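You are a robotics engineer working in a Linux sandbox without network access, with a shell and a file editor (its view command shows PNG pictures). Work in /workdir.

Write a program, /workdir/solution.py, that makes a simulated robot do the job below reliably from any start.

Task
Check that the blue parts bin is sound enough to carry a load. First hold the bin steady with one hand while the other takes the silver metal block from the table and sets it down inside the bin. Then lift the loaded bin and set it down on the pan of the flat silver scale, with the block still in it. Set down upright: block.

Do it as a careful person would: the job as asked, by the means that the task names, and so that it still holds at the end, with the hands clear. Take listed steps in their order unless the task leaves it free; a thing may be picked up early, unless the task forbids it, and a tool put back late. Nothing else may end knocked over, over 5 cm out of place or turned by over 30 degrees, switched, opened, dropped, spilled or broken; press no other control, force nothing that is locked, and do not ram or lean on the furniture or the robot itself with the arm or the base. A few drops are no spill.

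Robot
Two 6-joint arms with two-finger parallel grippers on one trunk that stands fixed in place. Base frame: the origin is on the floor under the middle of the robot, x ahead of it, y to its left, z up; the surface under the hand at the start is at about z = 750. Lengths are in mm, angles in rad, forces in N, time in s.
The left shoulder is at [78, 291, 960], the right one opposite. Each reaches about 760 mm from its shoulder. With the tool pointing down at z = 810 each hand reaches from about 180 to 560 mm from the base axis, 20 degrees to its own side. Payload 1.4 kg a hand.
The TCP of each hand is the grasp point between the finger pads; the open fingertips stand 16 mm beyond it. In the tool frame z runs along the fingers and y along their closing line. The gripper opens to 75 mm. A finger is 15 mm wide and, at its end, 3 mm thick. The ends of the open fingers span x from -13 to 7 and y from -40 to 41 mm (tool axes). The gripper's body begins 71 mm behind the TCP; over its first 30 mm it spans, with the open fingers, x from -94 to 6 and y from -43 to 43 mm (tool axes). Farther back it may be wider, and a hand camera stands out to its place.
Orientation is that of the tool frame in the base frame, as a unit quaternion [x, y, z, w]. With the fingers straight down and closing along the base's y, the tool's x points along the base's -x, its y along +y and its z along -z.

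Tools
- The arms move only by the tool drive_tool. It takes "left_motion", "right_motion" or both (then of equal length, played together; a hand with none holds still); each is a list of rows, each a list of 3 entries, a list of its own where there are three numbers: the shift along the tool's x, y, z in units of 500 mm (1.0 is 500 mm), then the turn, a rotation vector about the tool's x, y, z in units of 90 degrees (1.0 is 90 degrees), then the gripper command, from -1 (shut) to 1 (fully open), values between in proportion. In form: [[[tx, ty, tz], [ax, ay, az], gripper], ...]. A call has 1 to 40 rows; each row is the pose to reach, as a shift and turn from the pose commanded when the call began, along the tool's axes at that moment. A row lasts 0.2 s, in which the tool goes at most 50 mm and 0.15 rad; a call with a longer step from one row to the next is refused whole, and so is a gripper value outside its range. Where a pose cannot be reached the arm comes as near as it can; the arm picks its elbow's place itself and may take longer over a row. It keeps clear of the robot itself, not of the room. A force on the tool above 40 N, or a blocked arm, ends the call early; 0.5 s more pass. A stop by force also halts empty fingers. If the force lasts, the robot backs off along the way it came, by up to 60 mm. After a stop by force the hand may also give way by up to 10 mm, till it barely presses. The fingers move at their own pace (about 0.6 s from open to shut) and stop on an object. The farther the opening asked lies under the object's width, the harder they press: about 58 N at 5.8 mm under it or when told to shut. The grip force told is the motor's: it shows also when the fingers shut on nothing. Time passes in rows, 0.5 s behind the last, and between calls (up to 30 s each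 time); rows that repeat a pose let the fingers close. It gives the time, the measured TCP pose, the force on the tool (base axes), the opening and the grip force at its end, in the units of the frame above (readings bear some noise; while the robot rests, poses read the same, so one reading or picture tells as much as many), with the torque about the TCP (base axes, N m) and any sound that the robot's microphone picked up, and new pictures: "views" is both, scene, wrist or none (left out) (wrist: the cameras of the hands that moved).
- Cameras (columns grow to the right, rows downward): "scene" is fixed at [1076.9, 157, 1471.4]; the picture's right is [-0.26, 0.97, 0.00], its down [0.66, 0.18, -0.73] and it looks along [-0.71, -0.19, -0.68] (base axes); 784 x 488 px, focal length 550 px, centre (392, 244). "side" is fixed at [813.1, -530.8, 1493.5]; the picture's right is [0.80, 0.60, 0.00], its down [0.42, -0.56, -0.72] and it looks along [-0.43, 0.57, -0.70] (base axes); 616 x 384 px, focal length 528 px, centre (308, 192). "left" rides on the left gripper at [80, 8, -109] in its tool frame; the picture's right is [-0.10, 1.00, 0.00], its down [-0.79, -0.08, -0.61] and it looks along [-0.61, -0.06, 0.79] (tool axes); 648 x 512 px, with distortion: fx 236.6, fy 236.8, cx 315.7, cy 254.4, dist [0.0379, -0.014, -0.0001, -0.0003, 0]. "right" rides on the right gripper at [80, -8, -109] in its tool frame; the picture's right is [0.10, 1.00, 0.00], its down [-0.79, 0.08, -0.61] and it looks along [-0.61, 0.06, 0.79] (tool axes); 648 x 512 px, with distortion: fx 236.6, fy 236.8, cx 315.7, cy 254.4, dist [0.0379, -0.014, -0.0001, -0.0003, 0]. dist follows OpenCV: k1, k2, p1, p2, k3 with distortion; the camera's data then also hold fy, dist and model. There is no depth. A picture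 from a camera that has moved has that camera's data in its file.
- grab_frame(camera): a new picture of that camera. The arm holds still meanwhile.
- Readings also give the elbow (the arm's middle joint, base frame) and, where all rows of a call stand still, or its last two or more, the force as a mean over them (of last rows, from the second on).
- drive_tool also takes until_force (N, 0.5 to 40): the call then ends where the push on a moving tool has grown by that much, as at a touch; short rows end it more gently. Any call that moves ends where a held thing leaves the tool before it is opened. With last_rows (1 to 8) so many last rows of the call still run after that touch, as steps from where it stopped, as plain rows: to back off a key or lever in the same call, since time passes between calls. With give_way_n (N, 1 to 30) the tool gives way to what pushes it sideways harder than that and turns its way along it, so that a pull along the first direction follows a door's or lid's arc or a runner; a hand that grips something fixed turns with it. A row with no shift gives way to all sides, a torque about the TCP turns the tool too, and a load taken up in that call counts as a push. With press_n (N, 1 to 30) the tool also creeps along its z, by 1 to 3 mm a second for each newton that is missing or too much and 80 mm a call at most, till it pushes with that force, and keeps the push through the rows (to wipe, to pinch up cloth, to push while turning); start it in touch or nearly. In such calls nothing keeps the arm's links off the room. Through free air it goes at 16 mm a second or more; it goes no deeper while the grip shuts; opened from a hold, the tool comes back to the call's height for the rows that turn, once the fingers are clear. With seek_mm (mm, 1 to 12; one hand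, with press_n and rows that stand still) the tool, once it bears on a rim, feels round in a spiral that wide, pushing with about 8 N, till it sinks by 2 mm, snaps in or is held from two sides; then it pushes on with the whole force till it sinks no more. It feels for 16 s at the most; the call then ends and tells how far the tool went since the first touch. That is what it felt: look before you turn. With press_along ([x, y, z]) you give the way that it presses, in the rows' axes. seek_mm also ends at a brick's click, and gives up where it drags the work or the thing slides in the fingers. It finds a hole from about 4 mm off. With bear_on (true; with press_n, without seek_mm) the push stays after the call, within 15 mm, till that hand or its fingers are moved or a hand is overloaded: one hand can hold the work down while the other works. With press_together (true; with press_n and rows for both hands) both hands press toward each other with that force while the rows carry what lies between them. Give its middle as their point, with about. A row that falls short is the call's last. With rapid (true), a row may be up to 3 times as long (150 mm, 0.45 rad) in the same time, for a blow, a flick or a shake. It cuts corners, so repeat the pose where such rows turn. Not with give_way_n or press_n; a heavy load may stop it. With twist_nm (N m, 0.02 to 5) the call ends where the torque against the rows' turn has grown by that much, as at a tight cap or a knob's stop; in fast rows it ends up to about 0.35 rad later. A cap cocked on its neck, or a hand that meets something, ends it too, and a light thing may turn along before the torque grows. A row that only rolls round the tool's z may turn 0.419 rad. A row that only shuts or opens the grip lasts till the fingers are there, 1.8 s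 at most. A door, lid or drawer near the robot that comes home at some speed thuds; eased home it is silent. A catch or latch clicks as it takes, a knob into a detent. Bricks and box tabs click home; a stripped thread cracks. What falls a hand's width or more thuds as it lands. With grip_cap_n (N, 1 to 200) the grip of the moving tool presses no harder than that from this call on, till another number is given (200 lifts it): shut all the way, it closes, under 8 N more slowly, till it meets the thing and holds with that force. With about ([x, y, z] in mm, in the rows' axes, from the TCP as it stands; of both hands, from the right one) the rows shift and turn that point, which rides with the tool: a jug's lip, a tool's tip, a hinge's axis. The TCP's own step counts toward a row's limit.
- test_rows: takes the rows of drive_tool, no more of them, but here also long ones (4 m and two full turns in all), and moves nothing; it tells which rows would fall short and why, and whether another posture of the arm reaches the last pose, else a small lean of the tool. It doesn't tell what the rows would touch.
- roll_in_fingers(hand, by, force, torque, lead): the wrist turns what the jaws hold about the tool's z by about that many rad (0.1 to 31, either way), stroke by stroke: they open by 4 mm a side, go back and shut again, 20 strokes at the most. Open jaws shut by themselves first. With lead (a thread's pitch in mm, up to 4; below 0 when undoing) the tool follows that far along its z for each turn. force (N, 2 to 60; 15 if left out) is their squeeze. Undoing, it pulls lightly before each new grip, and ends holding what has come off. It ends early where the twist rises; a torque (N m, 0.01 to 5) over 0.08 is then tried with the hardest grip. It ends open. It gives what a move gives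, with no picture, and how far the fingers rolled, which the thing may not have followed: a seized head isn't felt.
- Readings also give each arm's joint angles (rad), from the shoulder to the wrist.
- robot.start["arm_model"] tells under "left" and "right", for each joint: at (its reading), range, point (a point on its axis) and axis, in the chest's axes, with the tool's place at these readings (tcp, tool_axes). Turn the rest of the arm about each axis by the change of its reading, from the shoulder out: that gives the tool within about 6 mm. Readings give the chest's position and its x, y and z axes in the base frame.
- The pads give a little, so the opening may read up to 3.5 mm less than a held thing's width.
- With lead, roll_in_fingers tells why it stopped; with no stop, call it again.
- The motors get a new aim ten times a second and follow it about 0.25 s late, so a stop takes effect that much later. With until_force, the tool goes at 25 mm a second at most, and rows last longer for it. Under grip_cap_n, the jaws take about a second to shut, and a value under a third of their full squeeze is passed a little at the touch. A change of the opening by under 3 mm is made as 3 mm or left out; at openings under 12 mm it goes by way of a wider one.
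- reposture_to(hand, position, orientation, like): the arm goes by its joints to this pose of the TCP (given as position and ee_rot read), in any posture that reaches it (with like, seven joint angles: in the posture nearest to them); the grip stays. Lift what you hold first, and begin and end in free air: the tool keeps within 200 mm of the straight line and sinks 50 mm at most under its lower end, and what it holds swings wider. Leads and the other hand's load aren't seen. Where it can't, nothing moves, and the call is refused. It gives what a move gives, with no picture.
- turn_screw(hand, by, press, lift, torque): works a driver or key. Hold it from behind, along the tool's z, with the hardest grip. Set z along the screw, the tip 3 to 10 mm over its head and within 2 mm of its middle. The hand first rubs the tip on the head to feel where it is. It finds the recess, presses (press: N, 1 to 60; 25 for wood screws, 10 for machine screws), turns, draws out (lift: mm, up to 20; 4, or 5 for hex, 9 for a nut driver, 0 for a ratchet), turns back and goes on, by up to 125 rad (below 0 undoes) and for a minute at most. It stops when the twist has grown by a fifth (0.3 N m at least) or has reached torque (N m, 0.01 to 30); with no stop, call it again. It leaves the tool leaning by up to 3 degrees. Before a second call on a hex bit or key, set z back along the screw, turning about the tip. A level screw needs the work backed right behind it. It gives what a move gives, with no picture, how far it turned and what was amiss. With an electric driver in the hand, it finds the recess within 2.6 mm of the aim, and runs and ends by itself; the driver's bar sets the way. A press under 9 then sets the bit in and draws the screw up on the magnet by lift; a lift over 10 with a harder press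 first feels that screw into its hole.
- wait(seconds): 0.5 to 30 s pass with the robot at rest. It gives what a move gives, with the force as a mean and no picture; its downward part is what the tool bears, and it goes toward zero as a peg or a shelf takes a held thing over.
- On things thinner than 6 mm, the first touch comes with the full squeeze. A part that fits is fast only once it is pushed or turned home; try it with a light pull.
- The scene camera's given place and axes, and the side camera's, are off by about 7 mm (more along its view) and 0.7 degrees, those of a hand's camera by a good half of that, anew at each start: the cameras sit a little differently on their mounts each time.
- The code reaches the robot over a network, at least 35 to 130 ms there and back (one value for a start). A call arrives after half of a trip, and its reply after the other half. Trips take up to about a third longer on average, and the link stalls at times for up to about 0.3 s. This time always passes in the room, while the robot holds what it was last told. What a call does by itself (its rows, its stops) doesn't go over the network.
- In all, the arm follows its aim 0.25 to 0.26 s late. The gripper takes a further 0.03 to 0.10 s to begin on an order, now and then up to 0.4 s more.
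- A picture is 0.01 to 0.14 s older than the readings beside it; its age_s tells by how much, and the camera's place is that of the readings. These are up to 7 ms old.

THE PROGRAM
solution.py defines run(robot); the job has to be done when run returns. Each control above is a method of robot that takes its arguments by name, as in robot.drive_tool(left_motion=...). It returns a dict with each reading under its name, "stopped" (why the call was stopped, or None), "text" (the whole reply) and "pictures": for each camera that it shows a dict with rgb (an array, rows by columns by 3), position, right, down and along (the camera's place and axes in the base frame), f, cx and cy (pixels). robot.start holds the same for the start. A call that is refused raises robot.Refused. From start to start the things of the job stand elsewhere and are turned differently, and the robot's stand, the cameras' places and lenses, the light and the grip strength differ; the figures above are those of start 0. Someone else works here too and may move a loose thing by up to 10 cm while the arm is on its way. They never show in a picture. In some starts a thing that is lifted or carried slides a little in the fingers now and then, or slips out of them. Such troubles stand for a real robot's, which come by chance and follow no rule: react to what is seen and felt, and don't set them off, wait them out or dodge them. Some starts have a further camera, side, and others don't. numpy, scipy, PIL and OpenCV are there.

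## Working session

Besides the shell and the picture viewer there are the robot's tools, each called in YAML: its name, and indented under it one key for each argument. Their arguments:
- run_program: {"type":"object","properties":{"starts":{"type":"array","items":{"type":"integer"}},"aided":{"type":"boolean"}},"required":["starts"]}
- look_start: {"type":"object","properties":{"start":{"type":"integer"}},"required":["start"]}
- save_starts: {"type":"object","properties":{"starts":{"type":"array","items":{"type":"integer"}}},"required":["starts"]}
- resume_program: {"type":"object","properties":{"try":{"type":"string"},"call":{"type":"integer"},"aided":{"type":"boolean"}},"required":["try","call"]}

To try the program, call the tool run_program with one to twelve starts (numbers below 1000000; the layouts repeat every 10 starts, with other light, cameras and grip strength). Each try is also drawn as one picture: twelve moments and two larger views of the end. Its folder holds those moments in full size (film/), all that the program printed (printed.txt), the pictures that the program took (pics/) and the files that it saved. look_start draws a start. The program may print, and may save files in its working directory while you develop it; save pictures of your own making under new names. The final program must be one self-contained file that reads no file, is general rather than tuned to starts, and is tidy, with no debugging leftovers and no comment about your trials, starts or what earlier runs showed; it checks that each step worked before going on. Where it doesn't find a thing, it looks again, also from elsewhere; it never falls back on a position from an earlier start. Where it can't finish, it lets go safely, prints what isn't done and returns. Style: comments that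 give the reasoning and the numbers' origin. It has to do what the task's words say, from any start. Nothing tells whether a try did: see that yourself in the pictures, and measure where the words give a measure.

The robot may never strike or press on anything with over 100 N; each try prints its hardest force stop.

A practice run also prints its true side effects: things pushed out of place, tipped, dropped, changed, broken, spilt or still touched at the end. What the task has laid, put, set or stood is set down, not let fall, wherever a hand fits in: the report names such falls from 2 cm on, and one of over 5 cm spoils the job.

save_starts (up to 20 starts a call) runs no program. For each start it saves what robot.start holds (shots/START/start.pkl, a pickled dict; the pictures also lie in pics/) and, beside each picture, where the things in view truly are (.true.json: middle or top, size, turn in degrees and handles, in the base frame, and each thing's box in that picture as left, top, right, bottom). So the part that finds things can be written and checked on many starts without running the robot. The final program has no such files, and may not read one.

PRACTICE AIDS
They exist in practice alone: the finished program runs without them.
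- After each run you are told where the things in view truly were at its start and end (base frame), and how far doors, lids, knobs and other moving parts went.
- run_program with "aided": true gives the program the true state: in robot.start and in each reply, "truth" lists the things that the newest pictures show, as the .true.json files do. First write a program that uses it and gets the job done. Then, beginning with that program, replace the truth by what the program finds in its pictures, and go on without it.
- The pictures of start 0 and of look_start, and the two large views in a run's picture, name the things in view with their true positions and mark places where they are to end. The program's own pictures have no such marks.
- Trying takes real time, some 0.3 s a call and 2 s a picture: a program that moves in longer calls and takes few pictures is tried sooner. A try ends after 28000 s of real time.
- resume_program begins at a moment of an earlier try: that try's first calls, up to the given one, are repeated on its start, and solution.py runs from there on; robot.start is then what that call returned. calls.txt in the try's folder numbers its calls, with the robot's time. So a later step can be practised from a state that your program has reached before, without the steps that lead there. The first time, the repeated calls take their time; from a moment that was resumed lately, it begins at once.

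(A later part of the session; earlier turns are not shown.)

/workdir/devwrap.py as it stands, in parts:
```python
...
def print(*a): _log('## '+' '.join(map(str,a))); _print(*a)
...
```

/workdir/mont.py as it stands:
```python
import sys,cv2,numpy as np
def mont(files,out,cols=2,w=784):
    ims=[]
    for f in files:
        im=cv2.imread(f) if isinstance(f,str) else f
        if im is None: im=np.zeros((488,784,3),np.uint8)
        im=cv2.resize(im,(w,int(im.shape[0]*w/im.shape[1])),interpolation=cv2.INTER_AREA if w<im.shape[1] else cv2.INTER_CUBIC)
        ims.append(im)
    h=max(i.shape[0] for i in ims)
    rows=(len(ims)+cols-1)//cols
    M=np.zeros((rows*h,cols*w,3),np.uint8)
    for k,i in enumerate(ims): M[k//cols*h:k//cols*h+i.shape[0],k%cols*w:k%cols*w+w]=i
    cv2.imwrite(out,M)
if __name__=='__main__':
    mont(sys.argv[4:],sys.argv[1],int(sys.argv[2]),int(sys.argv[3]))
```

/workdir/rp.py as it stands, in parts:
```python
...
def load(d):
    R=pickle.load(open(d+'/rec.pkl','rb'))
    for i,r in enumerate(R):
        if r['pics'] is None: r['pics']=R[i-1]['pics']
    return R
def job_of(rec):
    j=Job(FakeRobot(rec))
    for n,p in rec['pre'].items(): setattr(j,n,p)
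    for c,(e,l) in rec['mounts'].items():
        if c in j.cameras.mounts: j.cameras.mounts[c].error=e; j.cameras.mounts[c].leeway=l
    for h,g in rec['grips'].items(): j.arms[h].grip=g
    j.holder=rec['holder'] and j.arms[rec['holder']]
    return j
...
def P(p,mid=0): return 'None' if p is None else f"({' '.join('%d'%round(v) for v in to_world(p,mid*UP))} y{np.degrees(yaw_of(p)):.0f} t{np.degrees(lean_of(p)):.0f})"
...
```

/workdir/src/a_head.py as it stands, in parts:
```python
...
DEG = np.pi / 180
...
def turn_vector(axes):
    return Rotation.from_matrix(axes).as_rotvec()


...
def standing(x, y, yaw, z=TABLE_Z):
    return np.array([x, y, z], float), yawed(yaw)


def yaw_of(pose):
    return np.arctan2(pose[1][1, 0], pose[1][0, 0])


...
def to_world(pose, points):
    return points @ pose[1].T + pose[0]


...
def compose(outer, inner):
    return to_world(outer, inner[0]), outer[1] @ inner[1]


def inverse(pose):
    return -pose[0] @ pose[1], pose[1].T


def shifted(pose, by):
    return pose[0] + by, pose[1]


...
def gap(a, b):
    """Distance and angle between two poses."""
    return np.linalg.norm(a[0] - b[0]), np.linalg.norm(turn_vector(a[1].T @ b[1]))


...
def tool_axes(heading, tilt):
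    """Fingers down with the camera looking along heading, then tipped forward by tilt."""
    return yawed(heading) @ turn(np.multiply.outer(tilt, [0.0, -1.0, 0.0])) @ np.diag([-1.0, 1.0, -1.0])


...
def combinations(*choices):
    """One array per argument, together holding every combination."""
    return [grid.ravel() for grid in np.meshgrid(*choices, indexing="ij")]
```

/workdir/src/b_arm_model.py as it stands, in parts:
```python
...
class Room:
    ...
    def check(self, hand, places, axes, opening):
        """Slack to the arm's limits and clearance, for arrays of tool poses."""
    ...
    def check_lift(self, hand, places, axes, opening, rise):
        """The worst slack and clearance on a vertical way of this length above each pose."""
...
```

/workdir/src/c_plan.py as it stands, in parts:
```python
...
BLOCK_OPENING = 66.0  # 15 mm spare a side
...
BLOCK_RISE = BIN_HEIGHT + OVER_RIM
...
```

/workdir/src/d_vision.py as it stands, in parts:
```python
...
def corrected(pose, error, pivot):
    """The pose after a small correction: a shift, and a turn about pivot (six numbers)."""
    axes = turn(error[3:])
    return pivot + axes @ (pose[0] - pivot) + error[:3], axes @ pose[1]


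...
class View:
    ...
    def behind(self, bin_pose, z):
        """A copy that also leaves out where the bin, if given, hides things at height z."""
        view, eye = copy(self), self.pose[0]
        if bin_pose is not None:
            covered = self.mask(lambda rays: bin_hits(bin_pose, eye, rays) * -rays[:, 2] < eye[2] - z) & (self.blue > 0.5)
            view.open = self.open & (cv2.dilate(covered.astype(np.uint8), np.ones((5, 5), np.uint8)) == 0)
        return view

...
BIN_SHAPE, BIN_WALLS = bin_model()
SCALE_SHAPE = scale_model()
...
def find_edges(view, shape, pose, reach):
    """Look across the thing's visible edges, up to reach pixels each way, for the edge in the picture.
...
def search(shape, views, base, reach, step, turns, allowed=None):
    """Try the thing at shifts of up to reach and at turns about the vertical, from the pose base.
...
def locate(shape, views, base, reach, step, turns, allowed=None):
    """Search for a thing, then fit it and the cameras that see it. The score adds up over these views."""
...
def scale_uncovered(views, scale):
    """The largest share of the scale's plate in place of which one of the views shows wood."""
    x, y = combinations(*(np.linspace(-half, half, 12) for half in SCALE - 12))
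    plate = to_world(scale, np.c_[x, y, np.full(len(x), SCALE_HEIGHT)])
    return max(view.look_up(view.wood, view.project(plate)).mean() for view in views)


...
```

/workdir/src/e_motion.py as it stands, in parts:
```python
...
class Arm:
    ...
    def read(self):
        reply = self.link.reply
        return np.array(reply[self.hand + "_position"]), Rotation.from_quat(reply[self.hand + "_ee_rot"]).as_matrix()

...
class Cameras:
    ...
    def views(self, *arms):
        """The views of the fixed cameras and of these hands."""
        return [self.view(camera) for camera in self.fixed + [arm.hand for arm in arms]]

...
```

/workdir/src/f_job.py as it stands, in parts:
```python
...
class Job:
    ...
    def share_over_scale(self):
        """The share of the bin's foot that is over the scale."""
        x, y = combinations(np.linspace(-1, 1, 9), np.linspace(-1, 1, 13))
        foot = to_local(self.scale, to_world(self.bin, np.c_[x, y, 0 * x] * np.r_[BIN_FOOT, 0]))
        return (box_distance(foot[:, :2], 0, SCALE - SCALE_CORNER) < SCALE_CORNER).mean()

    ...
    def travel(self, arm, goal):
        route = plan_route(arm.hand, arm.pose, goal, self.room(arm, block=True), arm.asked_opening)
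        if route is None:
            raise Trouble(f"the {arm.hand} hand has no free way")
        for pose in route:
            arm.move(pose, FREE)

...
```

run_program:
  starts: [16,15]
  aided: true

```text
start 16: the program ran to its end; ended at 122 s after 87 calls; force stops 0; side effects: none; picture: runs/008_start16/film.png
truly, at the start (base frame, mm): blue parts bin middle [467.0, 5.0, 812.0], turned 36.0 degrees; short test block middle [269.0, -102.0, 787.0], turned -166.0 degrees; cover bin top [467.0, 5.0, 754.0], turned 36.0 degrees; parts scale pan top [677.0, 143.0, 768.0], turned -135.0 degrees; usb stick middle [316.0, -340.0, 754.0], turned -65.0 degrees; speed dial middle [488.0, -350.0, 804.0], turned to 70.0 degrees (shut 0.0, open 70.0); probe button middle [517.0, -319.0, 798.0], slid to -0.0 (shut 0.0, open 3.0); parts scale tare button middle [565.0, 177.0, 769.0], slid to -0.0 (shut 0.0, open 2.0); down button middle [538.0, -293.0, 798.0], slid to -0.0 (shut 0.0, open 3.0); power switch middle [573.0, -264.0, 798.0], turned to 20.0 degrees (shut 0.0, open 20.0); cycle button middle [539.0, -337.0, 798.0], slid to -0.0 (shut 0.0, open 3.0); up button middle [560.0, -312.0, 798.0], slid to -0.0 (shut 0.0, open 3.0); jog box middle [558.0, -330.0, 773.0], turned -129.0 degrees; emergency stop middle [534.0, -387.0, 815.0], slid to 0.0 (shut 0.0, open 7.0); parts scale middle [665.0, 156.0, 759.0], turned -135.0 degrees
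truly, at the end (base frame, mm): blue parts bin middle [682.0, 137.0, 830.0], turned 139.0 degrees; short test block middle [719.0, 158.0, 809.0], turned -146.0 degrees; cover bin top [682.0, 137.0, 772.0], turned 139.0 degrees; parts scale pan top [677.0, 143.0, 768.0], turned -135.0 degrees; usb stick middle [316.0, -340.0, 754.0], turned -65.0 degrees; speed dial middle [488.0, -350.0, 804.0], turned to 70.0 degrees (shut 0.0, open 70.0); probe button middle [517.0, -319.0, 798.0], slid to -0.0 (shut 0.0, open 3.0); emergency stop middle [534.0, -387.0, 815.0], slid to 0.0 (shut 0.0, open 7.0); down button middle [538.0, -293.0, 798.0], slid to -0.0 (shut 0.0, open 3.0); cycle button middle [539.0, -337.0, 798.0], slid to -0.0 (shut 0.0, open 3.0); up button middle [560.0, -312.0, 798.0], slid to -0.0 (shut 0.0, open 3.0); jog box middle [558.0, -330.0, 773.0], turned -129.0 degrees; power switch middle [573.0, -264.0, 798.0], turned to 20.0 degrees (shut 0.0, open 20.0); parts scale tare button middle [565.0, 177.0, 769.0], slid to -0.0 (shut 0.0, open 2.0); parts scale middle [665.0, 156.0, 759.0], turned -135.0 degrees
truly, parts that move: speed dial turns from 0 (shut) to 70 (open) degrees: 70 at the start, 70 to 70 on the way, 70 at the end; probe button slides from 0 (shut) to 3 (open) mm: -0 at the start, -0 to -0 on the way, -0 at the end; parts scale tare button slides from 0 (shut) to 2 (open) mm: -0 at the start, -0 to -0 on the way, -0 at the end; down button slides from 0 (shut) to 3 (open) mm: -0 at the start, -0 to -0 on the way, -0 at the end; power switch turns from 0 (shut) to 20 (open) degrees: 20 at the start, 20 to 20 on the way, 20 at the end; cycle button slides from 0 (shut) to 3 (open) mm: -0 at the start, -0 to -0 on the way, -0 at the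 end; up button slides from 0 (shut) to 3 (open) mm: -0 at the start, -0 to -0 on the way, -0 at the end; emergency stop slides from 0 (shut) to 7 (open) mm: 0 at the start, 0 to 0 on the way, 0 at the end
Done: the bin stands on the scale's pan with the block upright in it.

start 15: the program ran to its end; ended at 90 s after 61 calls; force stops 0; side effects: short block tipped; short test block was let fall 4 cm into its place; picture: runs/008_start15/film.png
truly, at the start (base frame, mm): blue parts bin middle [438.0, -13.0, 812.0], turned -115.0 degrees; short test block middle [259.0, -96.0, 787.0], turned -86.0 degrees; cover bin top [438.0, -13.0, 754.0], turned -115.0 degrees; parts scale pan top [677.0, 143.0, 768.0], turned -135.0 degrees; usb stick middle [316.0, -340.0, 754.0], turned -65.0 degrees; parts scale tare button middle [565.0, 177.0, 769.0], slid to -0.0 (shut 0.0, open 2.0); down button middle [538.0, -293.0, 798.0], slid to -0.0 (shut 0.0, open 3.0); probe button middle [517.0, -319.0, 798.0], slid to -0.0 (shut 0.0, open 3.0); speed dial middle [488.0, -350.0, 804.0], turned to 70.0 degrees (shut 0.0, open 70.0); power switch middle [573.0, -264.0, 798.0], turned to 20.0 degrees (shut 0.0, open 20.0); up button middle [560.0, -312.0, 798.0], slid to -0.0 (shut 0.0, open 3.0); cycle button middle [539.0, -337.0, 798.0], slid to -0.0 (shut 0.0, open 3.0); jog box middle [558.0, -330.0, 773.0], turned -129.0 degrees; emergency stop middle [534.0, -387.0, 815.0], slid to 0.0 (shut 0.0, open 7.0); parts scale middle [665.0, 156.0, 759.0], turned -135.0 degrees
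truly, at the end (base frame, mm): blue parts bin middle [438.0, -9.0, 812.0], turned -117.0 degrees; short test block middle [198.0, -108.0, 768.0], turned -93.0 degrees; cover bin top [438.0, -9.0, 754.0], turned -117.0 degrees; parts scale pan top [677.0, 143.0, 768.0], turned -135.0 degrees; usb stick middle [316.0, -340.0, 754.0], turned -65.0 degrees; speed dial middle [488.0, -350.0, 804.0], turned to 70.0 degrees (shut 0.0, open 70.0); probe button middle [517.0, -319.0, 798.0], slid to -0.0 (shut 0.0, open 3.0); emergency stop middle [534.0, -387.0, 815.0], slid to 0.0 (shut 0.0, open 7.0); down button middle [538.0, -293.0, 798.0], slid to -0.0 (shut 0.0, open 3.0); cycle button middle [539.0, -337.0, 798.0], slid to -0.0 (shut 0.0, open 3.0); up button middle [560.0, -312.0, 798.0], slid to -0.0 (shut 0.0, open 3.0); jog box middle [558.0, -330.0, 773.0], turned -129.0 degrees; power switch middle [573.0, -264.0, 798.0], turned to 20.0 degrees (shut 0.0, open 20.0); parts scale tare button middle [565.0, 177.0, 769.0], slid to -0.0 (shut 0.0, open 2.0); parts scale middle [665.0, 156.0, 759.0], turned -135.0 degrees
truly, parts that move: parts scale tare button slides from 0 (shut) to 2 (open) mm: -0 at the start, -0 to -0 on the way, -0 at the end; down button slides from 0 (shut) to 3 (open) mm: -0 at the start, -0 to -0 on the way, -0 at the end; probe button slides from 0 (shut) to 3 (open) mm: -0 at the start, -0 to -0 on the way, -0 at the end; speed dial turns from 0 (shut) to 70 (open) degrees: 70 at the start, 70 to 70 on the way, 70 at the end; power switch turns from 0 (shut) to 20 (open) degrees: 20 at the start, 20 to 20 on the way, 20 at the end; up button slides from 0 (shut) to 3 (open) mm: -0 at the start, -0 to -0 on the way, -0 at the end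; cycle button slides from 0 (shut) to 3 (open) mm: -0 at the start, -0 to -0 on the way, -0 at the end; emergency stop slides from 0 (shut) to 7 (open) mm: 0 at the start, 0 to 0 on the way, 0 at the end
Trouble: it slipped out of the right hand.
Trouble: no hand gets at the block.
Trouble: no hand gets at the block.
Trouble: no hand gets at the block.
Trouble: no hand gets at the block.
Trouble: no hand gets at the block.
Trouble: no hand gets at the block.
Trouble: no hand gets at the block.
Trouble: no hand gets at the block.
Trouble: no hand gets at the block.
Trouble: no hand gets at the block.
Not done: the block does not stand in the bin, and the loaded bin is not on the scale's pan.
```

```bash
cd /workdir; cat > tr.py <<'E'
from rp import *
d=sys.argv[1]; lo,hi=int(sys.argv[2]),int(sys.argv[3])
TR,AIM=pickle.load(open(d+'/trace.pkl','rb')); R=load(d)
for n,h,rows,r,e in TR:
    if not lo<=n<=hi: continue
    read=np.array(r[h+'_position']),Rotation.from_quat(r[h+'_ee_rot']).as_matrix()
    aim=AIM.get(n)
    s=f"{n} {h[0]} r{rows} read {read[0].round().astype(int).tolist()}"
    if aim: s+=f" aim-read {(aim[0]-read[0]).round().astype(int).tolist()} {np.degrees(turn_vector(aim[1]@read[1].T)).round().astype(int).tolist()}"
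    rec=[x for x in R if x['n']>=n and x['grips'][h] is not None and x['holder']==h]
    if rec and r[h+'_opening']<6:
        b=compose(corrected(read,e,read[0]),inverse(rec[0]['grips'][h]))
        z=to_world(b,BIN_WALLS[0])[:,2]-750
        s+=f" bin {P(b)} feet {z.round().astype(int).tolist()}"
    s+=f" F{np.round(r[h+'_contact_force']).astype(int).tolist()} q{np.round(r[h+'_joint angles'],2).tolist()[2:]}"
    print(s.replace(', ',','))
E
python3 tr.py runs/008_start16 38 82; grep -E "watch_bin" runs/008_start16/log.txt | cut -c1-120; cut -c1-170 runs/008_start15/log.txt | head -24
```

```text
38 r r15 read [327,-308,1003] aim-read [0,0,6] [0,-1,0] F[0,1,-2] q[0.0,2.04,0.98,1.01,-0.81]
42 l r4 read [520,62,852] aim-read [3,0,12] [1,-1,0] bin (472 9 752 y35 t0) feet [2,1,3,3] F[2,-1,-4] q[0.0,1.88,-0.2,1.05,-0.32]
43 l r4 read [515,66,856] aim-read [8,-3,21] [-1,-3,0] bin (465 15 756 y35 t2) feet [3,2,10,11] F[2,-1,-5] q[0.0,1.88,-0.14,1.07,-0.33]
44 l r5 read [513,70,862] aim-read [15,-10,41] [-3,-6,-1] bin (461 21 762 y35 t4) feet [5,3,18,20] F[0,-2,-8] q[0.0,1.86,-0.07,1.08,-0.34]
45 l r5 read [517,70,869] aim-read [18,-18,54] [-6,-7,-1] bin (467 21 768 y36 t3) feet [12,13,25,24] F[1,0,-8] q[0.0,1.85,-0.08,1.09,-0.34]
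46 l r4 read [523,63,880] aim-read [15,-18,55] [-7,-7,-2] bin (477 10 780 y35 t1) feet [29,31,31,30] F[2,-1,-8] q[0.0,1.85,-0.13,1.07,-0.31]
47 l r4 read [521,62,898] aim-read [14,-17,55] [-6,-6,-2] bin (474 9 798 y35 t1) feet [48,49,47,46] F[0,0,-9] q[0.0,1.83,-0.07,1.06,-0.31]
51 l r6 read [579,89,916] aim-read [11,-11,42] [-5,-5,-2] bin (531 33 812 y35 t2) feet [65,65,58,58] F[-6,1,-6] q[0.0,1.62,-0.03,0.93,-0.32]
52 l r4 read [579,94,909] aim-read [9,-10,36] [-4,-5,-2] bin (530 40 804 y35 t1) feet [56,57,53,52] F[-1,0,-4] q[0.0,1.62,-0.03,0.92,-0.35]
53 l r2 read [577,94,904] aim-read [9,-10,35] [-4,-4,-2] bin (527 41 799 y34 t0) feet [49,50,49,48] F[-1,0,-5] q[0.0,1.62,-0.02,0.92,-0.36]
57 l r15 read [585,144,881] aim-read [20,-12,55] [-5,-8,0] bin (560 76 778 y65 t4) feet [21,19,35,37] F[4,-1,-6] q[0.0,1.8,-0.18,1.39,-0.03]
58 l r5 read [589,147,886] aim-read [26,-15,70] [-6,-11,0] bin (571 78 783 y68 t3) feet [28,27,38,39] F[4,-1,-7] q[0.0,1.8,-0.21,1.45,-0.01]
59 l r4 read [595,144,895] aim-read [26,-16,76] [-6,-12,-1] bin (580 74 791 y68 t1) feet [39,40,43,43] F[5,-1,-10] q[0.0,1.79,-0.23,1.45,-0.01]
60 l r2 read [597,141,901] aim-read [24,-14,77] [-6,-12,-1] bin (583 70 798 y67 t0) feet [49,48,47,47] F[0,1,-8] q[0.0,1.79,-0.25,1.43,-0.01]
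64 l r15 read [601,167,916] aim-read [29,-13,62] [-6,-12,1] bin (626 105 812 y99 t1) feet [61,62,63,61] F[-4,2,-6] q[0.0,1.72,-0.12,2.0,0.3]
65 l r4 read [602,170,900] aim-read [33,-14,63] [-7,-13,1] bin (628 108 796 y101 t1) feet [45,45,48,47] F[-5,3,-5] q[0.0,1.72,-0.14,2.03,0.34]
69 l r17 read [634,160,916] aim-read [23,-4,48] [-3,-12,4] bin (696 121 816 y136 t4) feet [65,58,67,74] F[-7,4,-5] q[0.0,0.74,0.86,2.5,1.04]
70 l r5 read [626,169,899] aim-read [22,-2,50] [-2,-12,3] bin (688 137 797 y138 t1) feet [46,45,47,48] F[-8,6,-8] q[0.0,0.79,0.85,2.56,1.08]
74 l r3 read [620,169,884] aim-read [22,-2,63] [-2,-13,3] bin (684 139 774 y138 t1) feet [22,23,26,25] F[7,-5,-7] q[0.0,0.9,0.76,2.58,1.07]
75 l r3 read [622,169,895] aim-read [21,-2,64] [-2,-13,4] bin (686 140 786 y138 t1) feet [35,36,36,35] F[9,-4,-7] q[0.0,0.88,0.77,2.6,1.06]
79 l r6 read [620,170,882] aim-read [21,-2,60] [-3,-13,3] F[-1,1,-6] q[0.0,0.96,0.7,2.6,1.06]
80 l r13 read [619,172,875] aim-read [2,-3,-7] [0,0,0] F[-4,2,2] q[0.0,0.98,0.68,2.6,1.06]
81 l r5 read [619,172,876] aim-read [2,-2,-8] [-1,0,0] F[2,-2,0] q[0.0,0.99,0.67,2.6,1.06]
82 l r6 read [617,173,918] aim-read [2,-1,13] [-1,-1,0] F[0,1,-2] q[0.0,0.82,0.88,2.6,1.06]
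50 77s watch_bin 0.86 (471 12 853 y35 t4) [470 8 854 y35 t4] blk [481 -32 830 y110 t4]
56 82s watch_bin 0.82 (527 42 862 y34 t1) [525 37 863 y35 t1] blk [536 -4 842 y110 t1]
63 91s watch_bin 0.86 (586 73 859 y67 t1) [583 68 860 y67 t1] blk [614 39 838 y142 t1]
68 97s watch_bin 0.81 (632 106 859 y100 t1) [630 103 858 y101 t1] blk [671 96 836 y176 t1]
73 103s watch_bin 0.81 (690 138 852 y138 t2) [687 134 852 y139 t3] blk [723 154 828 y-146 t3]
78 106s watch_bin 0.81 (686 139 847 y138 t1) [684 135 846 y139 t2] blk [720 156 824 y-146 t2]
0 0s see_bin 1.79 (438 -19 812 y-116 t0) [438 -13 812 y-115 t0] sc si le[-1,5,4,-1,3,2] ri[3,2,-1,2,-3,3]
0 0s see_scale 1.61 (681 138 768 y-135 t0) [677 143 768 y-135 t0] sc si
0 0s see_block 1.43 (259 -97 787 y4 t0) [259 -96 787 y-86 t0] sc le[0,7,6,-1,3,2] ri[4,3,1,3,-3,3]
5 12s see_bin 1.68 (440 -18 813 y-116 t0) [438 -13 812 y-115 t0] sc si le[-5,5,4,5,3,-1]
9 16s see_bin 1.38 (440 -18 813 y-116 t0) [438 -13 812 y-115 t0] sc si le[-6,4,-12,1,4,0]
12 23s take bin left open 2.9 grip [-71.6 -33.6 100.9] 58
15 23s see_bin 1.32 (440 -13 813 y-117 t0) [438 -9 812 y-117 t0] sc si ri[1,-5,0,-1,-5,2]
19 27s see_block 0.85 (260 -100 788 y5 t0) [259 -96 787 y-86 t0] sc ri[0,7,5,2,-6,3]
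23 30s see_block 1.02 (260 -100 788 y5 t0) [259 -96 787 y-86 t0] sc ri[0,9,4,2,-5,3]
25 35s take block right open 35.8 grip [ 0.9  1.8 26.4] 25
  STOP stopped in row 8 (right hand): the held thing left the tool; the commanded pose is now the measured one
## Trouble: it slipped out of the right hand.
32 43s see_bin 1.42 (440 -14 813 y-118 t0) [438 -9 812 y-117 t0] sc si ri[-3,-4,3,-2,-5,2]
32 43s see_scale inf (681 138 768 y-135 t0) [677 143 768 y-135 t0] 
32 43s see_block 0.68 (195 -114 768 y-159 t90) [198 -108 768 y-93 t90] ri[-3,-4,3,-2,-5,2]
33 50s look_at True right [196.2 -96.1 768. ] [0.  0.7 0.7]
36 50s see_block 0.69 (202 -122 768 y129 t90) [198 -108 768 y-93 t90] ri[-2,-5,7,0,-3,2]
37 56s find_top known False (195 -114 768 y-159 t90) [198 -108 768 y-93 t90]
47 64s see_bin 2.44 (440 -13 812 y-118 t0) [438 -9 812 y-117 t0] sc si le[-2,-3,0,-4,2,0] ri[-5,-3,3,-2,-6,2]
47 64s see_scale inf (681 138 768 y-135 t0) [677 143 768 y-135 t0] 
47 64s see_block 1.38 (199 -111 768 y48 t90) [198 -108 768 y-93 t90] sc le[-2,-3,0,-4,2,0] ri[-4,-3,3,-2,-6,1]
47 64s find_top known False (199 -111 768 y48 t90) [198 -108 768 y-93 t90]
## Trouble: no hand gets at the block.
47 64s see_bin 2.42 (440 -13 812 y-118 t0) [438 -9 812 y-117 t0] sc si le[-1,-4,4,-3,2,0] ri[-3,-3,2,-2,-6,2]
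```

View /workdir/runs/008_start15/film.png

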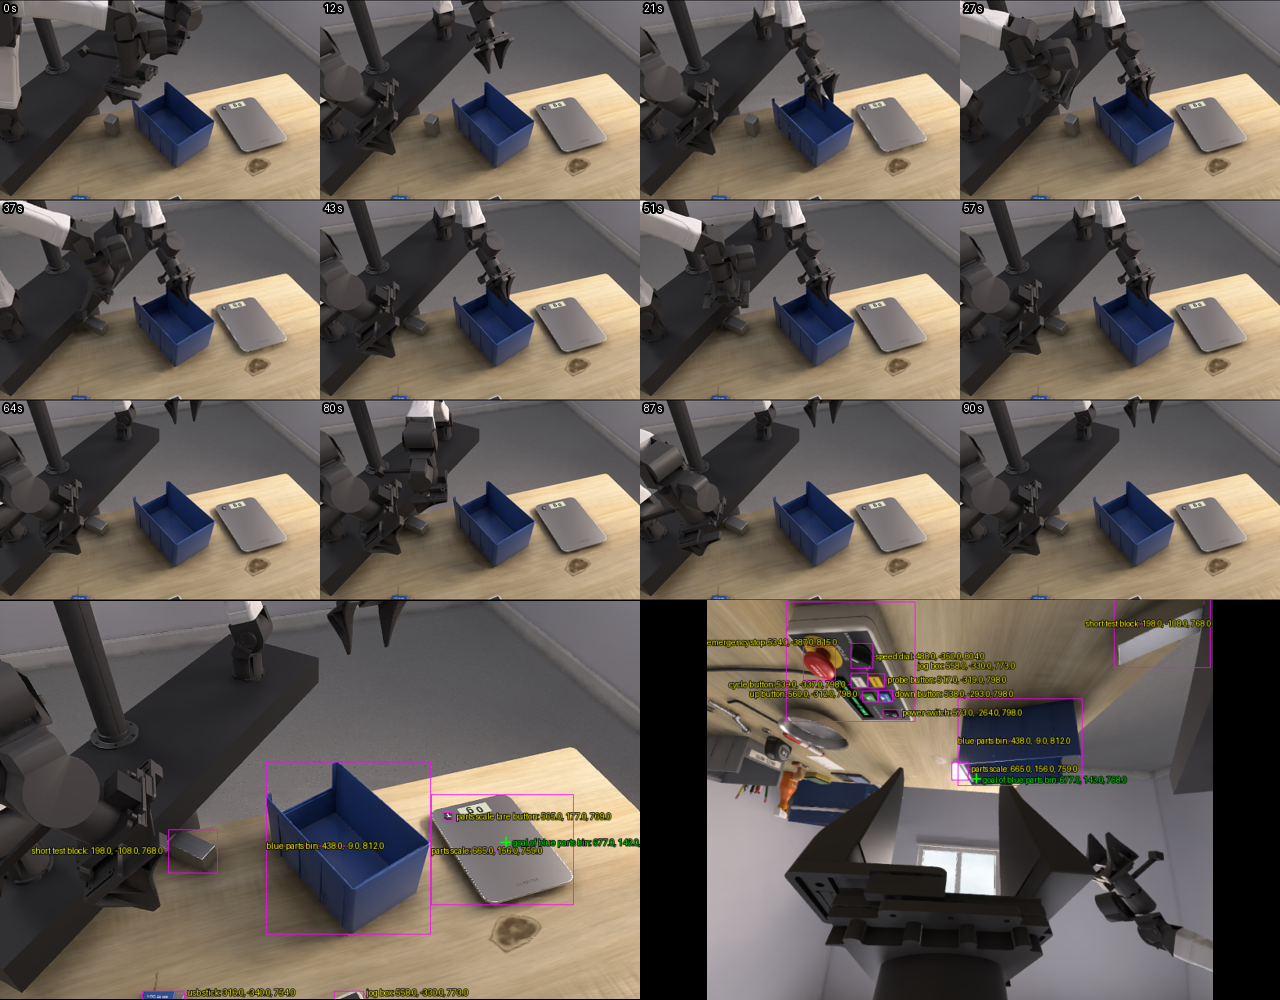

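```bash
cd /workdir; export OMP_NUM_THREADS=1 OPENBLAS_NUM_THREADS=1; cat > t14.py <<'E'
from rp import *
R=load('runs/008_start15')
r=[x for x in R if x['name']=='see_block' and x['n']==47][1]
j=job_of(r); K=j.block; print(K[0],K[1].round(2).tolist())
for h,arm in j.arms.items():
    room=j.room(arm)
    slants = np.array([45, 52, 58, 65, 90, 115, 122, 128, 135]); tilts=np.r_[slants,-slants]
    quarter, tilt = combinations(np.arange(4), tilts * DEG)
    axes = tool_axes(quarter * np.pi / 2, tilt)
    places = -np.sign(axes[:, :, 2].round(6)) * [4,4,12]
    s,c=room.check_lift(h,to_world(K,places),K[1]@axes,BLOCK_OPENING,BLOCK_RISE)
    s0,c0=room.check(h,to_world(K,places),K[1]@axes,BLOCK_OPENING)
    for k in range(len(s)):
        if (K[1]@axes[k])[2,2]<-0.5: print(h,quarter[k],round(tilt[k]/DEG),'z',(K[1]@axes[k])[:,2].round(2).tolist(),'cam',(K[1]@axes[k])[:,0].round(1).tolist(),round(s0[k]),round(c0[k]),'|',round(s[k]),round(c[k]))
E
python3 t14.py
```

```text
[ 199.4 -111.   768. ] [[0.0, 0.05, -1.0], [0.0, 1.0, 0.05], [1.0, -0.0, 0.0]]
left 0 -45 z [0.71, -0.04, -0.71] cam [-0.7, 0.0, -0.7] 80 -45 | 62 -45
left 0 -52 z [0.61, -0.03, -0.79] cam [-0.8, 0.0, -0.6] 84 -42 | 58 -42
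left 0 -58 z [0.53, -0.03, -0.85] cam [-0.8, 0.0, -0.5] 87 -41 | 53 -41
left 0 -65 z [0.42, -0.02, -0.91] cam [-0.9, 0.0, -0.4] 91 -43 | 47 -43
left 0 -90 z [-0.0, -0.0, -1.0] cam [-1.0, 0.1, 0.0] 76 -25 | 19 -25
left 0 -115 z [-0.42, 0.02, -0.91] cam [-0.9, 0.0, 0.4] 24 13 | -44 30
left 0 -122 z [-0.53, 0.03, -0.85] cam [-0.8, 0.0, 0.5] 4 13 | -51 30
left 0 -128 z [-0.61, 0.03, -0.79] cam [-0.8, 0.0, 0.6] -24 13 | -57 30
left 0 -135 z [-0.71, 0.04, -0.71] cam [-0.7, 0.0, 0.7] -33 2 | -64 30
left 2 45 z [0.71, -0.04, -0.71] cam [0.7, -0.0, 0.7] 54 -73 | 54 -73
left 2 52 z [0.61, -0.03, -0.79] cam [0.8, -0.0, 0.6] 50 -62 | 50 -62
left 2 58 z [0.53, -0.03, -0.85] cam [0.8, -0.0, 0.5] 47 -60 | 47 -60
left 2 65 z [0.42, -0.02, -0.91] cam [0.9, -0.0, 0.4] 43 -65 | 43 -65
left 2 90 z [-0.0, -0.0, -1.0] cam [1.0, -0.1, -0.0] 22 -33 | 22 -33
left 2 115 z [-0.42, 0.02, -0.91] cam [0.9, -0.0, -0.4] -3 12 | -12 30
left 2 122 z [-0.53, 0.03, -0.85] cam [0.8, -0.0, -0.5] -12 14 | -30 30
left 2 128 z [-0.61, 0.03, -0.79] cam [0.8, -0.0, -0.6] -20 14 | -50 30
left 2 135 z [-0.71, 0.04, -0.71] cam [0.7, -0.0, -0.7] -30 15 | -73 30
right 0 -45 z [0.71, -0.04, -0.71] cam [-0.7, 0.0, -0.7] 39 -45 | 39 -45
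right 0 -52 z [0.61, -0.03, -0.79] cam [-0.8, 0.0, -0.6] 41 -42 | 41 -42
right 0 -58 z [0.53, -0.03, -0.85] cam [-0.8, 0.0, -0.5] 43 -41 | 43 -41
right 0 -65 z [0.42, -0.02, -0.91] cam [-0.9, 0.0, -0.4] 48 -43 | 48 -43
right 0 -90 z [-0.0, -0.0, -1.0] cam [-1.0, 0.1, 0.0] 76 -25 | 52 -25
right 0 -115 z [-0.42, 0.02, -0.91] cam [-0.9, 0.0, 0.4] 83 -19 | 23 -19
right 0 -122 z [-0.53, 0.03, -0.85] cam [-0.8, 0.0, 0.5] 70 -23 | 14 -23
right 0 -128 z [-0.61, 0.03, -0.79] cam [-0.8, 0.0, 0.6] 59 -25 | 6 -25
right 0 -135 z [-0.71, 0.04, -0.71] cam [-0.7, 0.0, 0.7] 45 -25 | -4 30
right 2 45 z [0.71, -0.04, -0.71] cam [0.7, -0.0, 0.7] 49 -73 | 49 -73
right 2 52 z [0.61, -0.03, -0.79] cam [0.8, -0.0, 0.6] 45 -64 | 45 -64
right 2 58 z [0.53, -0.03, -0.85] cam [0.8, -0.0, 0.5] 43 -60 | 43 -60
right 2 65 z [0.42, -0.02, -0.91] cam [0.9, -0.0, 0.4] 42 -65 | 42 -65
right 2 90 z [-0.0, -0.0, -1.0] cam [1.0, -0.1, -0.0] 8 -33 | 8 -33
right 2 115 z [-0.42, 0.02, -0.91] cam [0.9, -0.0, -0.4] -33 12 | -33 30
right 2 122 z [-0.53, 0.03, -0.85] cam [0.8, -0.0, -0.5] -43 14 | -43 30
right 2 128 z [-0.61, 0.03, -0.79] cam [0.8, -0.0, -0.6] -52 5 | -52 30
right 2 135 z [-0.71, 0.04, -0.71] cam [0.7, -0.0, -0.7] -62 -3 | -62 30
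```

```bash
cd /workdir; python3 tr.py runs/008_start16 1 37 | cut -d' ' -f1-9; grep -E "watch_block|take" runs/008_start16/log.txt | cut -c1-120;  python3 tr.py runs/008_start15 1 27 | cut -d' ' -f1-9; cat tplan.py
```

```text
1 r r14 read [330,-309,1010] aim-read [-1,0,-1] [0,0,0] F[1,1,0]
2 l r16 read [479,114,980] aim-read [4,0,0] [0,0,0] F[-4,1,-1]
6 l r8 read [486,111,916] aim-read [1,0,-3] [0,0,0] F[3,-2,1]
10 l r14 read [519,68,851] aim-read [2,-3,-2] [0,0,0] F[-3,2,2]
11 l r2 read [520,65,849] aim-read [3,-4,-1] [0,0,0] F[-4,1,2]
12 l r5 read [520,64,850] aim-read [3,-2,-3] [1,-1,0] bin
16 r r16 read [287,-152,940] aim-read [2,-1,1] [0,0,0] F[-2,-2,-2]
20 r r8 read [268,-94,868] aim-read [-1,-2,-2] [0,0,0] F[-1,-1,1]
24 r r9 read [267,-94,813] aim-read [-3,-2,-3] [0,1,0] F[0,0,2]
25 r r2 read [264,-95,808] aim-read [-3,-2,-2] [0,0,0] F[-1,-1,2]
26 r r5 read [265,-96,809] aim-read [-3,-2,-2] [0,1,0] F[-1,0,2]
27 r r12 read [257,-101,946] aim-read [4,4,10] [1,-1,0] F[0,0,-4]
28 r r4 read [264,-95,958] aim-read [4,4,10] [1,-2,0] F[0,-1,-4]
30 r r36 read [485,-28,958] aim-read [6,1,7] [1,-1,-1] F[-6,-4,-4]
32 r r11 read [486,-29,831] aim-read [5,0,2] [1,-1,0] F[0,0,-1]
33 r r2 read [486,-30,826] aim-read [6,0,1] [1,-1,0] F[0,0,-1]
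34 r r6 read [487,-31,814] aim-read [5,0,-1] [0,-1,0] F[2,1,3]
35 r r3 read [486,-30,813] aim-read [0,-1,-12] [0,0,0] F[2,1,5]
36 r r5 read [489,-28,814] aim-read [-3,-3,-12] [-1,1,0] F[2,0,3]
37 r r10 read [489,-29,906] aim-read [0,1,9] [0,-1,0] F[3,2,0]
12 24s take bin left open 2.9 grip [ 71.8  18.6 100.7] 58
26 38s take block right open 35.9 grip [ 0.3  0.6 22.2] 25
29 43s watch_block 0.70 (266 -99 939 y13 t1) [266 -100 936 y-166 t1] grip [ 1.3  1.5 20.3] 23
31 51s watch_block 0.74 (487 -30 938 y-69 t1) [482 -30 936 y112 t3] grip [ 1.2  1.1 21.1] 24
1 r r13 read [329,-314,1011] aim-read [-2,1,-2] [0,1,0] F[0,1,0]
2 l r14 read [390,79,973] aim-read [-1,-1,2] [0,0,-1] F[2,-2,1]
6 l r9 read [424,67,916] aim-read [-1,1,-4] [0,1,0] F[-1,0,2]
10 l r5 read [423,72,922] aim-read [1,-2,6] [0,-1,0] F[0,1,-3]
11 l r12 read [447,58,863] aim-read [4,-1,0] [0,0,0] F[-2,1,2]
12 l r5 read [448,57,864] aim-read [2,0,-1] [0,0,0] bin
16 r r14 read [258,-153,940] aim-read [4,2,1] [0,-1,0] F[-2,-2,-1]
20 r r8 read [262,-106,865] aim-read [-1,-1,-4] [-1,0,0] F[0,-1,1]
24 r r9 read [261,-108,810] aim-read [-1,-2,-3] [0,0,0] F[0,0,1]
25 r r5 read [260,-108,809] aim-read [0,-1,-2] [0,0,0] F[1,0,2]
26 r r12 read [261,-109,909] aim-read [0,1,48] [1,0,0] F[1,0,0]
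27 r r2 read [260,-110,909] aim-read [1,1,3] [0,0,0] F[-1,-1,-2]
from dev import *
tl=lambda R:round(np.degrees(np.arccos(-R[2,2])))
def show(name,B,K,S):
    t=time.time(); c,h,g=plan_hold(B,K,S)
    if h is None: return f'{name} none carry {min([9e9]+[a[0]+a[3] for a in plan_carries(B,K,S)]):.1f} {time.time()-t:.1f}s'
    gc,G=plan_goal(h,g,B,S); room=Room(B,other_arm=balls_at(h,compose(B,g),3))
    lc,hold,spot=plan_loading(OTHER[h],K,B,g,room)
    tp=compose(K,hold); ts=compose(spot,hold); tg=compose(G,g)
    return ' '.join(map(str,(name,'%.1f'%c,h,g[0][:2],tl(g[1]),'goal %.1f'%gc,(to_local(S,G[0])-PAN)[:2],'swing',round(np.degrees(turn_vector(G[1]@B[1].T)[2])),'tare',tare_clearance(S,G[0][None],G[1][None]),'slack',posture(h,tg[0][None]+45*UP,tg[1][None])[0],
      '| load %.1f'%lc,tl(hold[1]),to_local(B,spot[0])[:2],'pick',np.ravel(room.check_lift(OTHER[h],tp[0][None],tp[1][None],66,147)),'spot',np.ravel(room.check_lift(OTHER[h],ts[0][None],ts[1][None],52,143)),'%.1fs'%(time.time()-t))))
if __name__=='__main__':
    print([posture(h,PARK[h][0][None],PARK[h][1][None])[0] for h in OTHER])
    for s in range(10): print(show(s,*poses(truth(s))))
    print([ (np.round(p[0][:2]).tolist(),round(np.degrees(yaw_of(p)))) for p in poses(truth(7))])
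```

```bash
cd /workdir; export OMP_NUM_THREADS=1 OPENBLAS_NUM_THREADS=1; cat > t15.py <<'E'
from rp import *
from multiprocessing import Pool
def one(d):
    out=[]; seen=set()
    for r in load(d):
        if r['name']=='see_scale' and r['pre']['scale'] is not None and r['n'] not in seen:
            seen.add(r['n']); j=job_of(r); s=f"{r['n']}:"
            V=[v.behind(j.bin,768) for v in j.cameras.views()]
            for v in V:
                l,a,f,w=find_edges(v,SCALE_SHAPE,j.scale,3)
                s+=f"{(w>0.5).sum()}/{len(w)},"
            out.append(s[:-1])
    return d[-11:]+' '+' '.join(out)
if __name__=='__main__':
    with Pool(2) as p:
        for o in p.map(one,sorted(glob.glob('runs/00[678]_*'))): print(o)
E
python3 t15.py
```

```text
/006_start0 39:43/43,52/52 50:43/43,46/46 57:41/41,31/31 62:29/29,23/23 68:23/25,15/15 72:9/10,12/15 78:3/13,11/21 84:0/8,10/20 89:10/14,17/17 95:9/14,24/25 100:4/12,11/15 113:8/26,5/12
/006_start2 34:52/52,50/50 67:52/52,50/50 93:52/52,50/50 110:52/52,50/50 136:52/52,50/50 145:52/52,50/50 163:52/52,50/50 176:52/52,50/50 202:52/52,50/50 218:52/52,50/50 244:52/52,50/50 257:30/52,42/51 282:52/52,49/49 292:52/52,52/52 297:36/38,39/39 301:23/26,29/29 306:12/19,22/24 321:11/30,23/34
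007_start11 34:52/52,52/52 71:52/52,52/52 80:52/52,52/52 85:42/42,41/41 91:34/34,30/30 97:31/31,17/17 102:19/19,15/21 107:17/17,15/21 120:22/33,13/15
007_start12 47:52/52,52/52 57:52/52,52/52 62:46/46,41/41 66:37/39,27/28 70:32/33,20/21 74:14/17,26/29 87:14/22,21/21
007_start13 39:34/52,28/41 48:51/52,37/41 53:52/52,38/41 57:45/45,37/38 61:36/36,21/22 65:23/24,11/14 69:29/31,0/0 82:25/33,0/0
007_start14 40:41/42,48/48 50:41/42,44/44 55:42/42,31/31 59:31/34,24/24 64:18/20,13/13 69:7/8,13/25 82:5/14,11/20
007_start15 18:52/52,51/52 31:52/52,52/52 44:52/52,51/52 57:52/52,51/52 70:52/52,51/52 83:52/52,51/52 96:52/52,50/52 109:52/52,50/52 122:52/52,50/52 135:52/52,49/52 148:52/52,49/52 161:52/52,49/52 174:52/52,49/52 187:52/52,48/52 200:52/52,48/52 213:52/52,48/52 226:52/52,47/52 239:52/52,47/52 252:52/52,48/52 265:52/52,44/52 278:52/52,45/52 291:51/52,45/52 304:51/52,43/52 317:51/52,41/52 330:51/52,43/52 343:51/52,42/52 356:51/52,42/52 369:51/52,41/52 382:51/52,40/52
007_start16 40:44/44,47/47 49:41/41,47/47 55:29/29,47/47 62:9/16,13/32 67:5/11,4/23 72:11/17,7/8 85:9/18,7/12
007_start18 39:42/42,52/52 49:40/42,52/52 54:41/42,45/45 58:37/39,30/31 62:21/22,19/20 66:15/21,20/27 70:6/11,32/38 86:4/6,25/34
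007_start19 33:42/42,44/52 51:42/42,43/52 77:42/42,43/52 103:42/42,43/52 112:30/38,44/52 117:18/29,45/52 122:12/23,33/39 127:16/23,27/27 132:26/34,33/33 145:19/22,28/34
007_start20 40:47/47,52/52 50:42/42,52/52 55:34/34,50/50 59:18/22,42/42 64:13/20,31/31 69:17/22,13/13 83:14/18,16/25
/007_start7 14:52/52,52/52 27:52/52,52/52 40:52/52,52/52 53:52/52,52/52 66:52/52,51/52 79:52/52,51/52 92:52/52,49/52 105:52/52,50/52 118:52/52,46/52 131:52/52,44/52 144:52/52,45/52 157:52/52,38/52 170:52/52,38/52 183:52/52,34/52 196:52/52,34/52 209:52/52,34/52 222:49/52,31/52 235:48/52,31/52 248:48/52,30/52 261:45/52,30/52 274:45/52,30/52 287:47/52,30/52 300:45/52,30/52 313:46/52,30/52 326:45/52,30/52 339:43/52,30/52 352:45/52,30/52 365:43/52,30/52 378:41/52,30/52
008_start15 32:50/52,52/52 47:52/52,52/52 61:52/52,52/52
008_start16 41:43/43,47/47 50:41/41,47/47 56:28/28,47/47 63:16/16,31/31 68:12/13,22/23 73:12/15,7/8 87:13/18,7/12
```

```bash
cd /workdir; export OMP_NUM_THREADS=1 OPENBLAS_NUM_THREADS=1; cat > t15.py <<'E'
from rp import *
from multiprocessing import Pool
cv2.setNumThreads(1)
def one(a):
    d,nc=a
    out=[]; seen=set(); rng=np.random.default_rng(1)
    for r in load(d):
        if r['name']=='see_scale' and r['pre']['scale'] is not None and r['n'] not in seen:
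            seen.add(r['n']); j=job_of(r)
            V=[v.behind(j.bin,768) for v in j.cameras.views()][:nc]
            T=r['truth']['parts scale pan']; true=standing(*T['top'][:2],T['yaw']*DEG); true=shifted(true,-true[1]@[0,17.5,0])
            for fake in (0,1,1):
                a=rng.uniform(0,7); m=rng.uniform(25,100)*fake
                old=standing(*(j.scale[0][:2]+m*np.array([np.cos(a),np.sin(a)])),yaw_of(j.scale)+fake*rng.uniform(-.3,.3))
                th=search(SCALE_SHAPE,V,old,5,5,np.array([-2,0,2])*DEG)
                f=locate(SCALE_SHAPE,V,old,130,10,np.arange(-45,46,5))
                out.append((d[-11:],nc,r['n'],round(j.share_over_scale(),2),fake,round(gap(old,true)[0]),round(0.25+sum(max(s-.25,0) for s,_ in th),2),round(f.score,2),round(gap(f.pose,true)[0]) if f.score else -1,round(gap(f.pose,old)[0]) if f.score else -1,round(scale_uncovered(V,old),2)))
    return out
if __name__=='__main__':
    D=[d for d in sorted(glob.glob('runs/00[678]_*')) if not d.endswith(('7_start15','start7','6_start2'))]
    with Pool(2) as p: O=sum(p.map(one,[(d,nc) for d in D for nc in (1,2)]),[])
    pickle.dump(O,open('v/t15.pkl','wb'))
E
time python3 t15.py; cat > t15b.py <<'E'
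import pickle,numpy as np
O=pickle.load(open('v/t15.pkl','rb'))
for nc in (1,2):
    U=[o for o in O if o[1]==nc and o[5]<15]; M=[o for o in O if o[1]==nc and o[5]>=20]
    print(nc,'unmoved',len(U),'found elsewhere (>15mm):')
    for o in U:
        if o[9]>15 or o[9]<0: print('   ',o)
    for lo,hi in((0,.02),(.02,.3),(.3,.6),(.6,1)):
        X=[o for o in M if lo<=o[3]<hi]
        print(' moved cover',lo,hi,len(X),'right',sum(0<=o[8]<16 for o in X),'wrong',sum(o[8]>=16 for o in X),'none',sum(o[8]<0 for o in X),'margin pct',np.percentile([o[7]-o[6] for o in X if 0<=o[8]<16],[0,10,50]).round(2),'wood',sum(o[10]>.03 for o in X))
E
python3 t15b.py
```

```text
1 unmoved 70 found elsewhere (>15mm):
    ('/006_start0', 1, 68, np.float64(0.56), 0, 10, 0.25, 0.0, -1, -1, np.float64(0.0))
    ('/006_start0', 1, 72, np.float64(0.68), 0, 10, 0.25, 0.0, -1, -1, np.float64(0.0))
    ('/006_start0', 1, 89, np.float64(0.74), 0, 8, 0.25, 0.0, -1, -1, np.float64(0.0))
    ('/006_start0', 1, 95, np.float64(0.7), 0, 5, np.float64(0.29), 0.0, -1, -1, np.float64(0.0))
    ('007_start11', 1, 107, np.float64(0.7), 0, 6, 0.25, 0.0, -1, -1, np.float64(0.0))
    ('007_start11', 1, 120, np.float64(0.7), 0, 6, 0.25, 0.0, -1, -1, np.float64(0.0))
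    ('007_start12', 1, 74, np.float64(0.78), 0, 13, 0.25, np.float64(0.44), 11, 20, np.float64(0.0))
    ('007_start12', 1, 87, np.float64(0.77), 0, 13, 0.25, 0.0, -1, -1, np.float64(0.0))
    ('007_start12', 1, 87, np.float64(0.77), 1, 13, 0.25, 0.0, -1, -1, np.float64(0.1))
    ('007_start14', 1, 64, np.float64(0.5), 0, 4, 0.25, 0.0, -1, -1, np.float64(0.0))
    ('007_start14', 1, 69, np.float64(0.69), 0, 4, 0.25, 0.0, -1, -1, np.float64(0.0))
    ('007_start14', 1, 82, np.float64(0.69), 0, 4, 0.25, 0.0, -1, -1, np.float64(0.0))
    ('007_start18', 1, 58, np.float64(0.05), 0, 3, np.float64(0.27), 0.0, -1, -1, np.float64(0.0))
    ('007_start18', 1, 62, np.float64(0.35), 0, 3, np.float64(0.28), 0.0, -1, -1, np.float64(0.0))
    ('007_start18', 1, 66, np.float64(0.74), 0, 3, 0.25, 0.0, -1, -1, np.float64(0.0))
    ('007_start18', 1, 70, np.float64(0.78), 0, 3, 0.25, 0.0, -1, -1, np.float64(0.0))
    ('007_start18', 1, 86, np.float64(0.8), 0, 3, 0.25, 0.0, -1, -1, np.float64(0.0))
    ('007_start19', 1, 122, np.float64(0.32), 0, 9, 0.25, 0.0, -1, -1, np.float64(0.0))
    ('007_start19', 1, 127, np.float64(0.66), 0, 9, np.float64(0.25), 0.0, -1, -1, np.float64(0.0))
    ('007_start19', 1, 145, np.float64(0.75), 0, 9, 0.25, 0.0, -1, -1, np.float64(0.0))
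    ('007_start20', 1, 59, np.float64(0.22), 0, 8, 0.25, 0.0, -1, -1, np.float64(0.0))
    ('007_start20', 1, 64, np.float64(0.55), 0, 8, 0.25, 0.0, -1, -1, np.float64(0.0))
    ('007_start20', 1, 69, np.float64(0.69), 0, 8, np.float64(0.3), np.float64(0.46), 26, 19, np.float64(0.0))
    ('007_start20', 1, 83, np.float64(0.69), 0, 8, np.float64(0.25), 0.0, -1, -1, np.float64(0.0))
    ('008_start16', 1, 63, np.float64(0.27), 0, 5, 0.25, 0.0, -1, -1, np.float64(0.0))
    ('008_start16', 1, 68, np.float64(0.59), 0, 5, 0.25, 0.0, -1, -1, np.float64(0.0))
    ('008_start16', 1, 73, np.float64(0.69), 0, 5, 0.25, 0.0, -1, -1, np.float64(0.0))
    ('008_start16', 1, 87, np.float64(0.69), 0, 5, np.float64(0.26), 0.0, -1, -1, np.float64(0.0))
 moved cover 0 0.02 66 right 61 wrong 5 none 0 margin pct [0.31 0.47 0.58] wood 62
 moved cover 0.02 0.3 24 right 15 wrong 1 none 8 margin pct [0.24 0.28 0.41] wood 18
 moved cover 0.3 0.6 19 right 5 wrong 2 none 12 margin pct [0.18 0.22 0.39] wood 15
 moved cover 0.6 1 60 right 8 wrong 3 none 49 margin pct [0.18 0.19 0.26] wood 35
2 unmoved 70 found elsewhere (>15mm):
    ('/006_start0', 2, 68, np.float64(0.56), 0, 10, 0.25, 0.0, -1, -1, np.float64(0.0))
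    ('/006_start0', 2, 72, np.float64(0.68), 0, 10, 0.25, 0.0, -1, -1, np.float64(0.0))
    ('/006_start0', 2, 89, np.float64(0.74), 0, 8, 0.25, 0.0, -1, -1, np.float64(0.0))
    ('007_start11', 2, 107, np.float64(0.7), 0, 6, 0.25, np.float64(0.46), 23, 23, np.float64(0.0))
    ('007_start11', 2, 120, np.float64(0.7), 0, 6, 0.25, 0.0, -1, -1, np.float64(0.0))
    ('007_start12', 2, 74, np.float64(0.78), 0, 13, np.float64(0.59), 0.0, -1, -1, np.float64(0.0))
    ('007_start12', 2, 87, np.float64(0.77), 0, 13, 0.25, 0.0, -1, -1, np.float64(0.0))
    ('007_start12', 2, 87, np.float64(0.77), 1, 13, 0.25, 0.0, -1, -1, np.float64(0.1))
    ('007_start14', 2, 64, np.float64(0.5), 0, 4, 0.25, 0.0, -1, -1, np.float64(0.0))
    ('007_start14', 2, 69, np.float64(0.69), 0, 4, 0.25, 0.0, -1, -1, np.float64(0.0))
    ('007_start14', 2, 82, np.float64(0.69), 0, 4, 0.25, 0.0, -1, -1, np.float64(0.0))
    ('007_start18', 2, 62, np.float64(0.35), 0, 3, np.float64(0.42), 0.0, -1, -1, np.float64(0.0))
    ('007_start18', 2, 66, np.float64(0.74), 0, 3, 0.25, 0.0, -1, -1, np.float64(0.0))
    ('007_start18', 2, 86, np.float64(0.8), 0, 3, 0.25, 0.0, -1, -1, np.float64(0.0))
    ('007_start19', 2, 145, np.float64(0.75), 0, 9, 0.25, 0.0, -1, -1, np.float64(0.01))
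    ('007_start20', 2, 69, np.float64(0.69), 0, 8, np.float64(0.4), np.float64(0.55), 28, 28, np.float64(0.0))
    ('007_start20', 2, 83, np.float64(0.69), 0, 8, np.float64(0.25), 0.0, -1, -1, np.float64(0.0))
    ('008_start16', 2, 73, np.float64(0.69), 0, 5, 0.25, 0.0, -1, -1, np.float64(0.0))
    ('008_start16', 2, 87, np.float64(0.69), 0, 5, np.float64(0.26), 0.0, -1, -1, np.float64(0.0))
 moved cover 0 0.02 66 right 66 wrong 0 none 0 margin pct [0.66 0.97 1.16] wood 66
 moved cover 0.02 0.3 24 right 23 wrong 1 none 0 margin pct [0.29 0.34 0.58] wood 19
 moved cover 0.3 0.6 19 right 12 wrong 2 none 5 margin pct [0.17 0.18 0.42] wood 16
 moved cover 0.6 1 60 right 12 wrong 7 none 41 margin pct [0.18 0.2  0.28] wood 48
real	0m22.899s
user	0m43.391s
sys	0m1.383s
```

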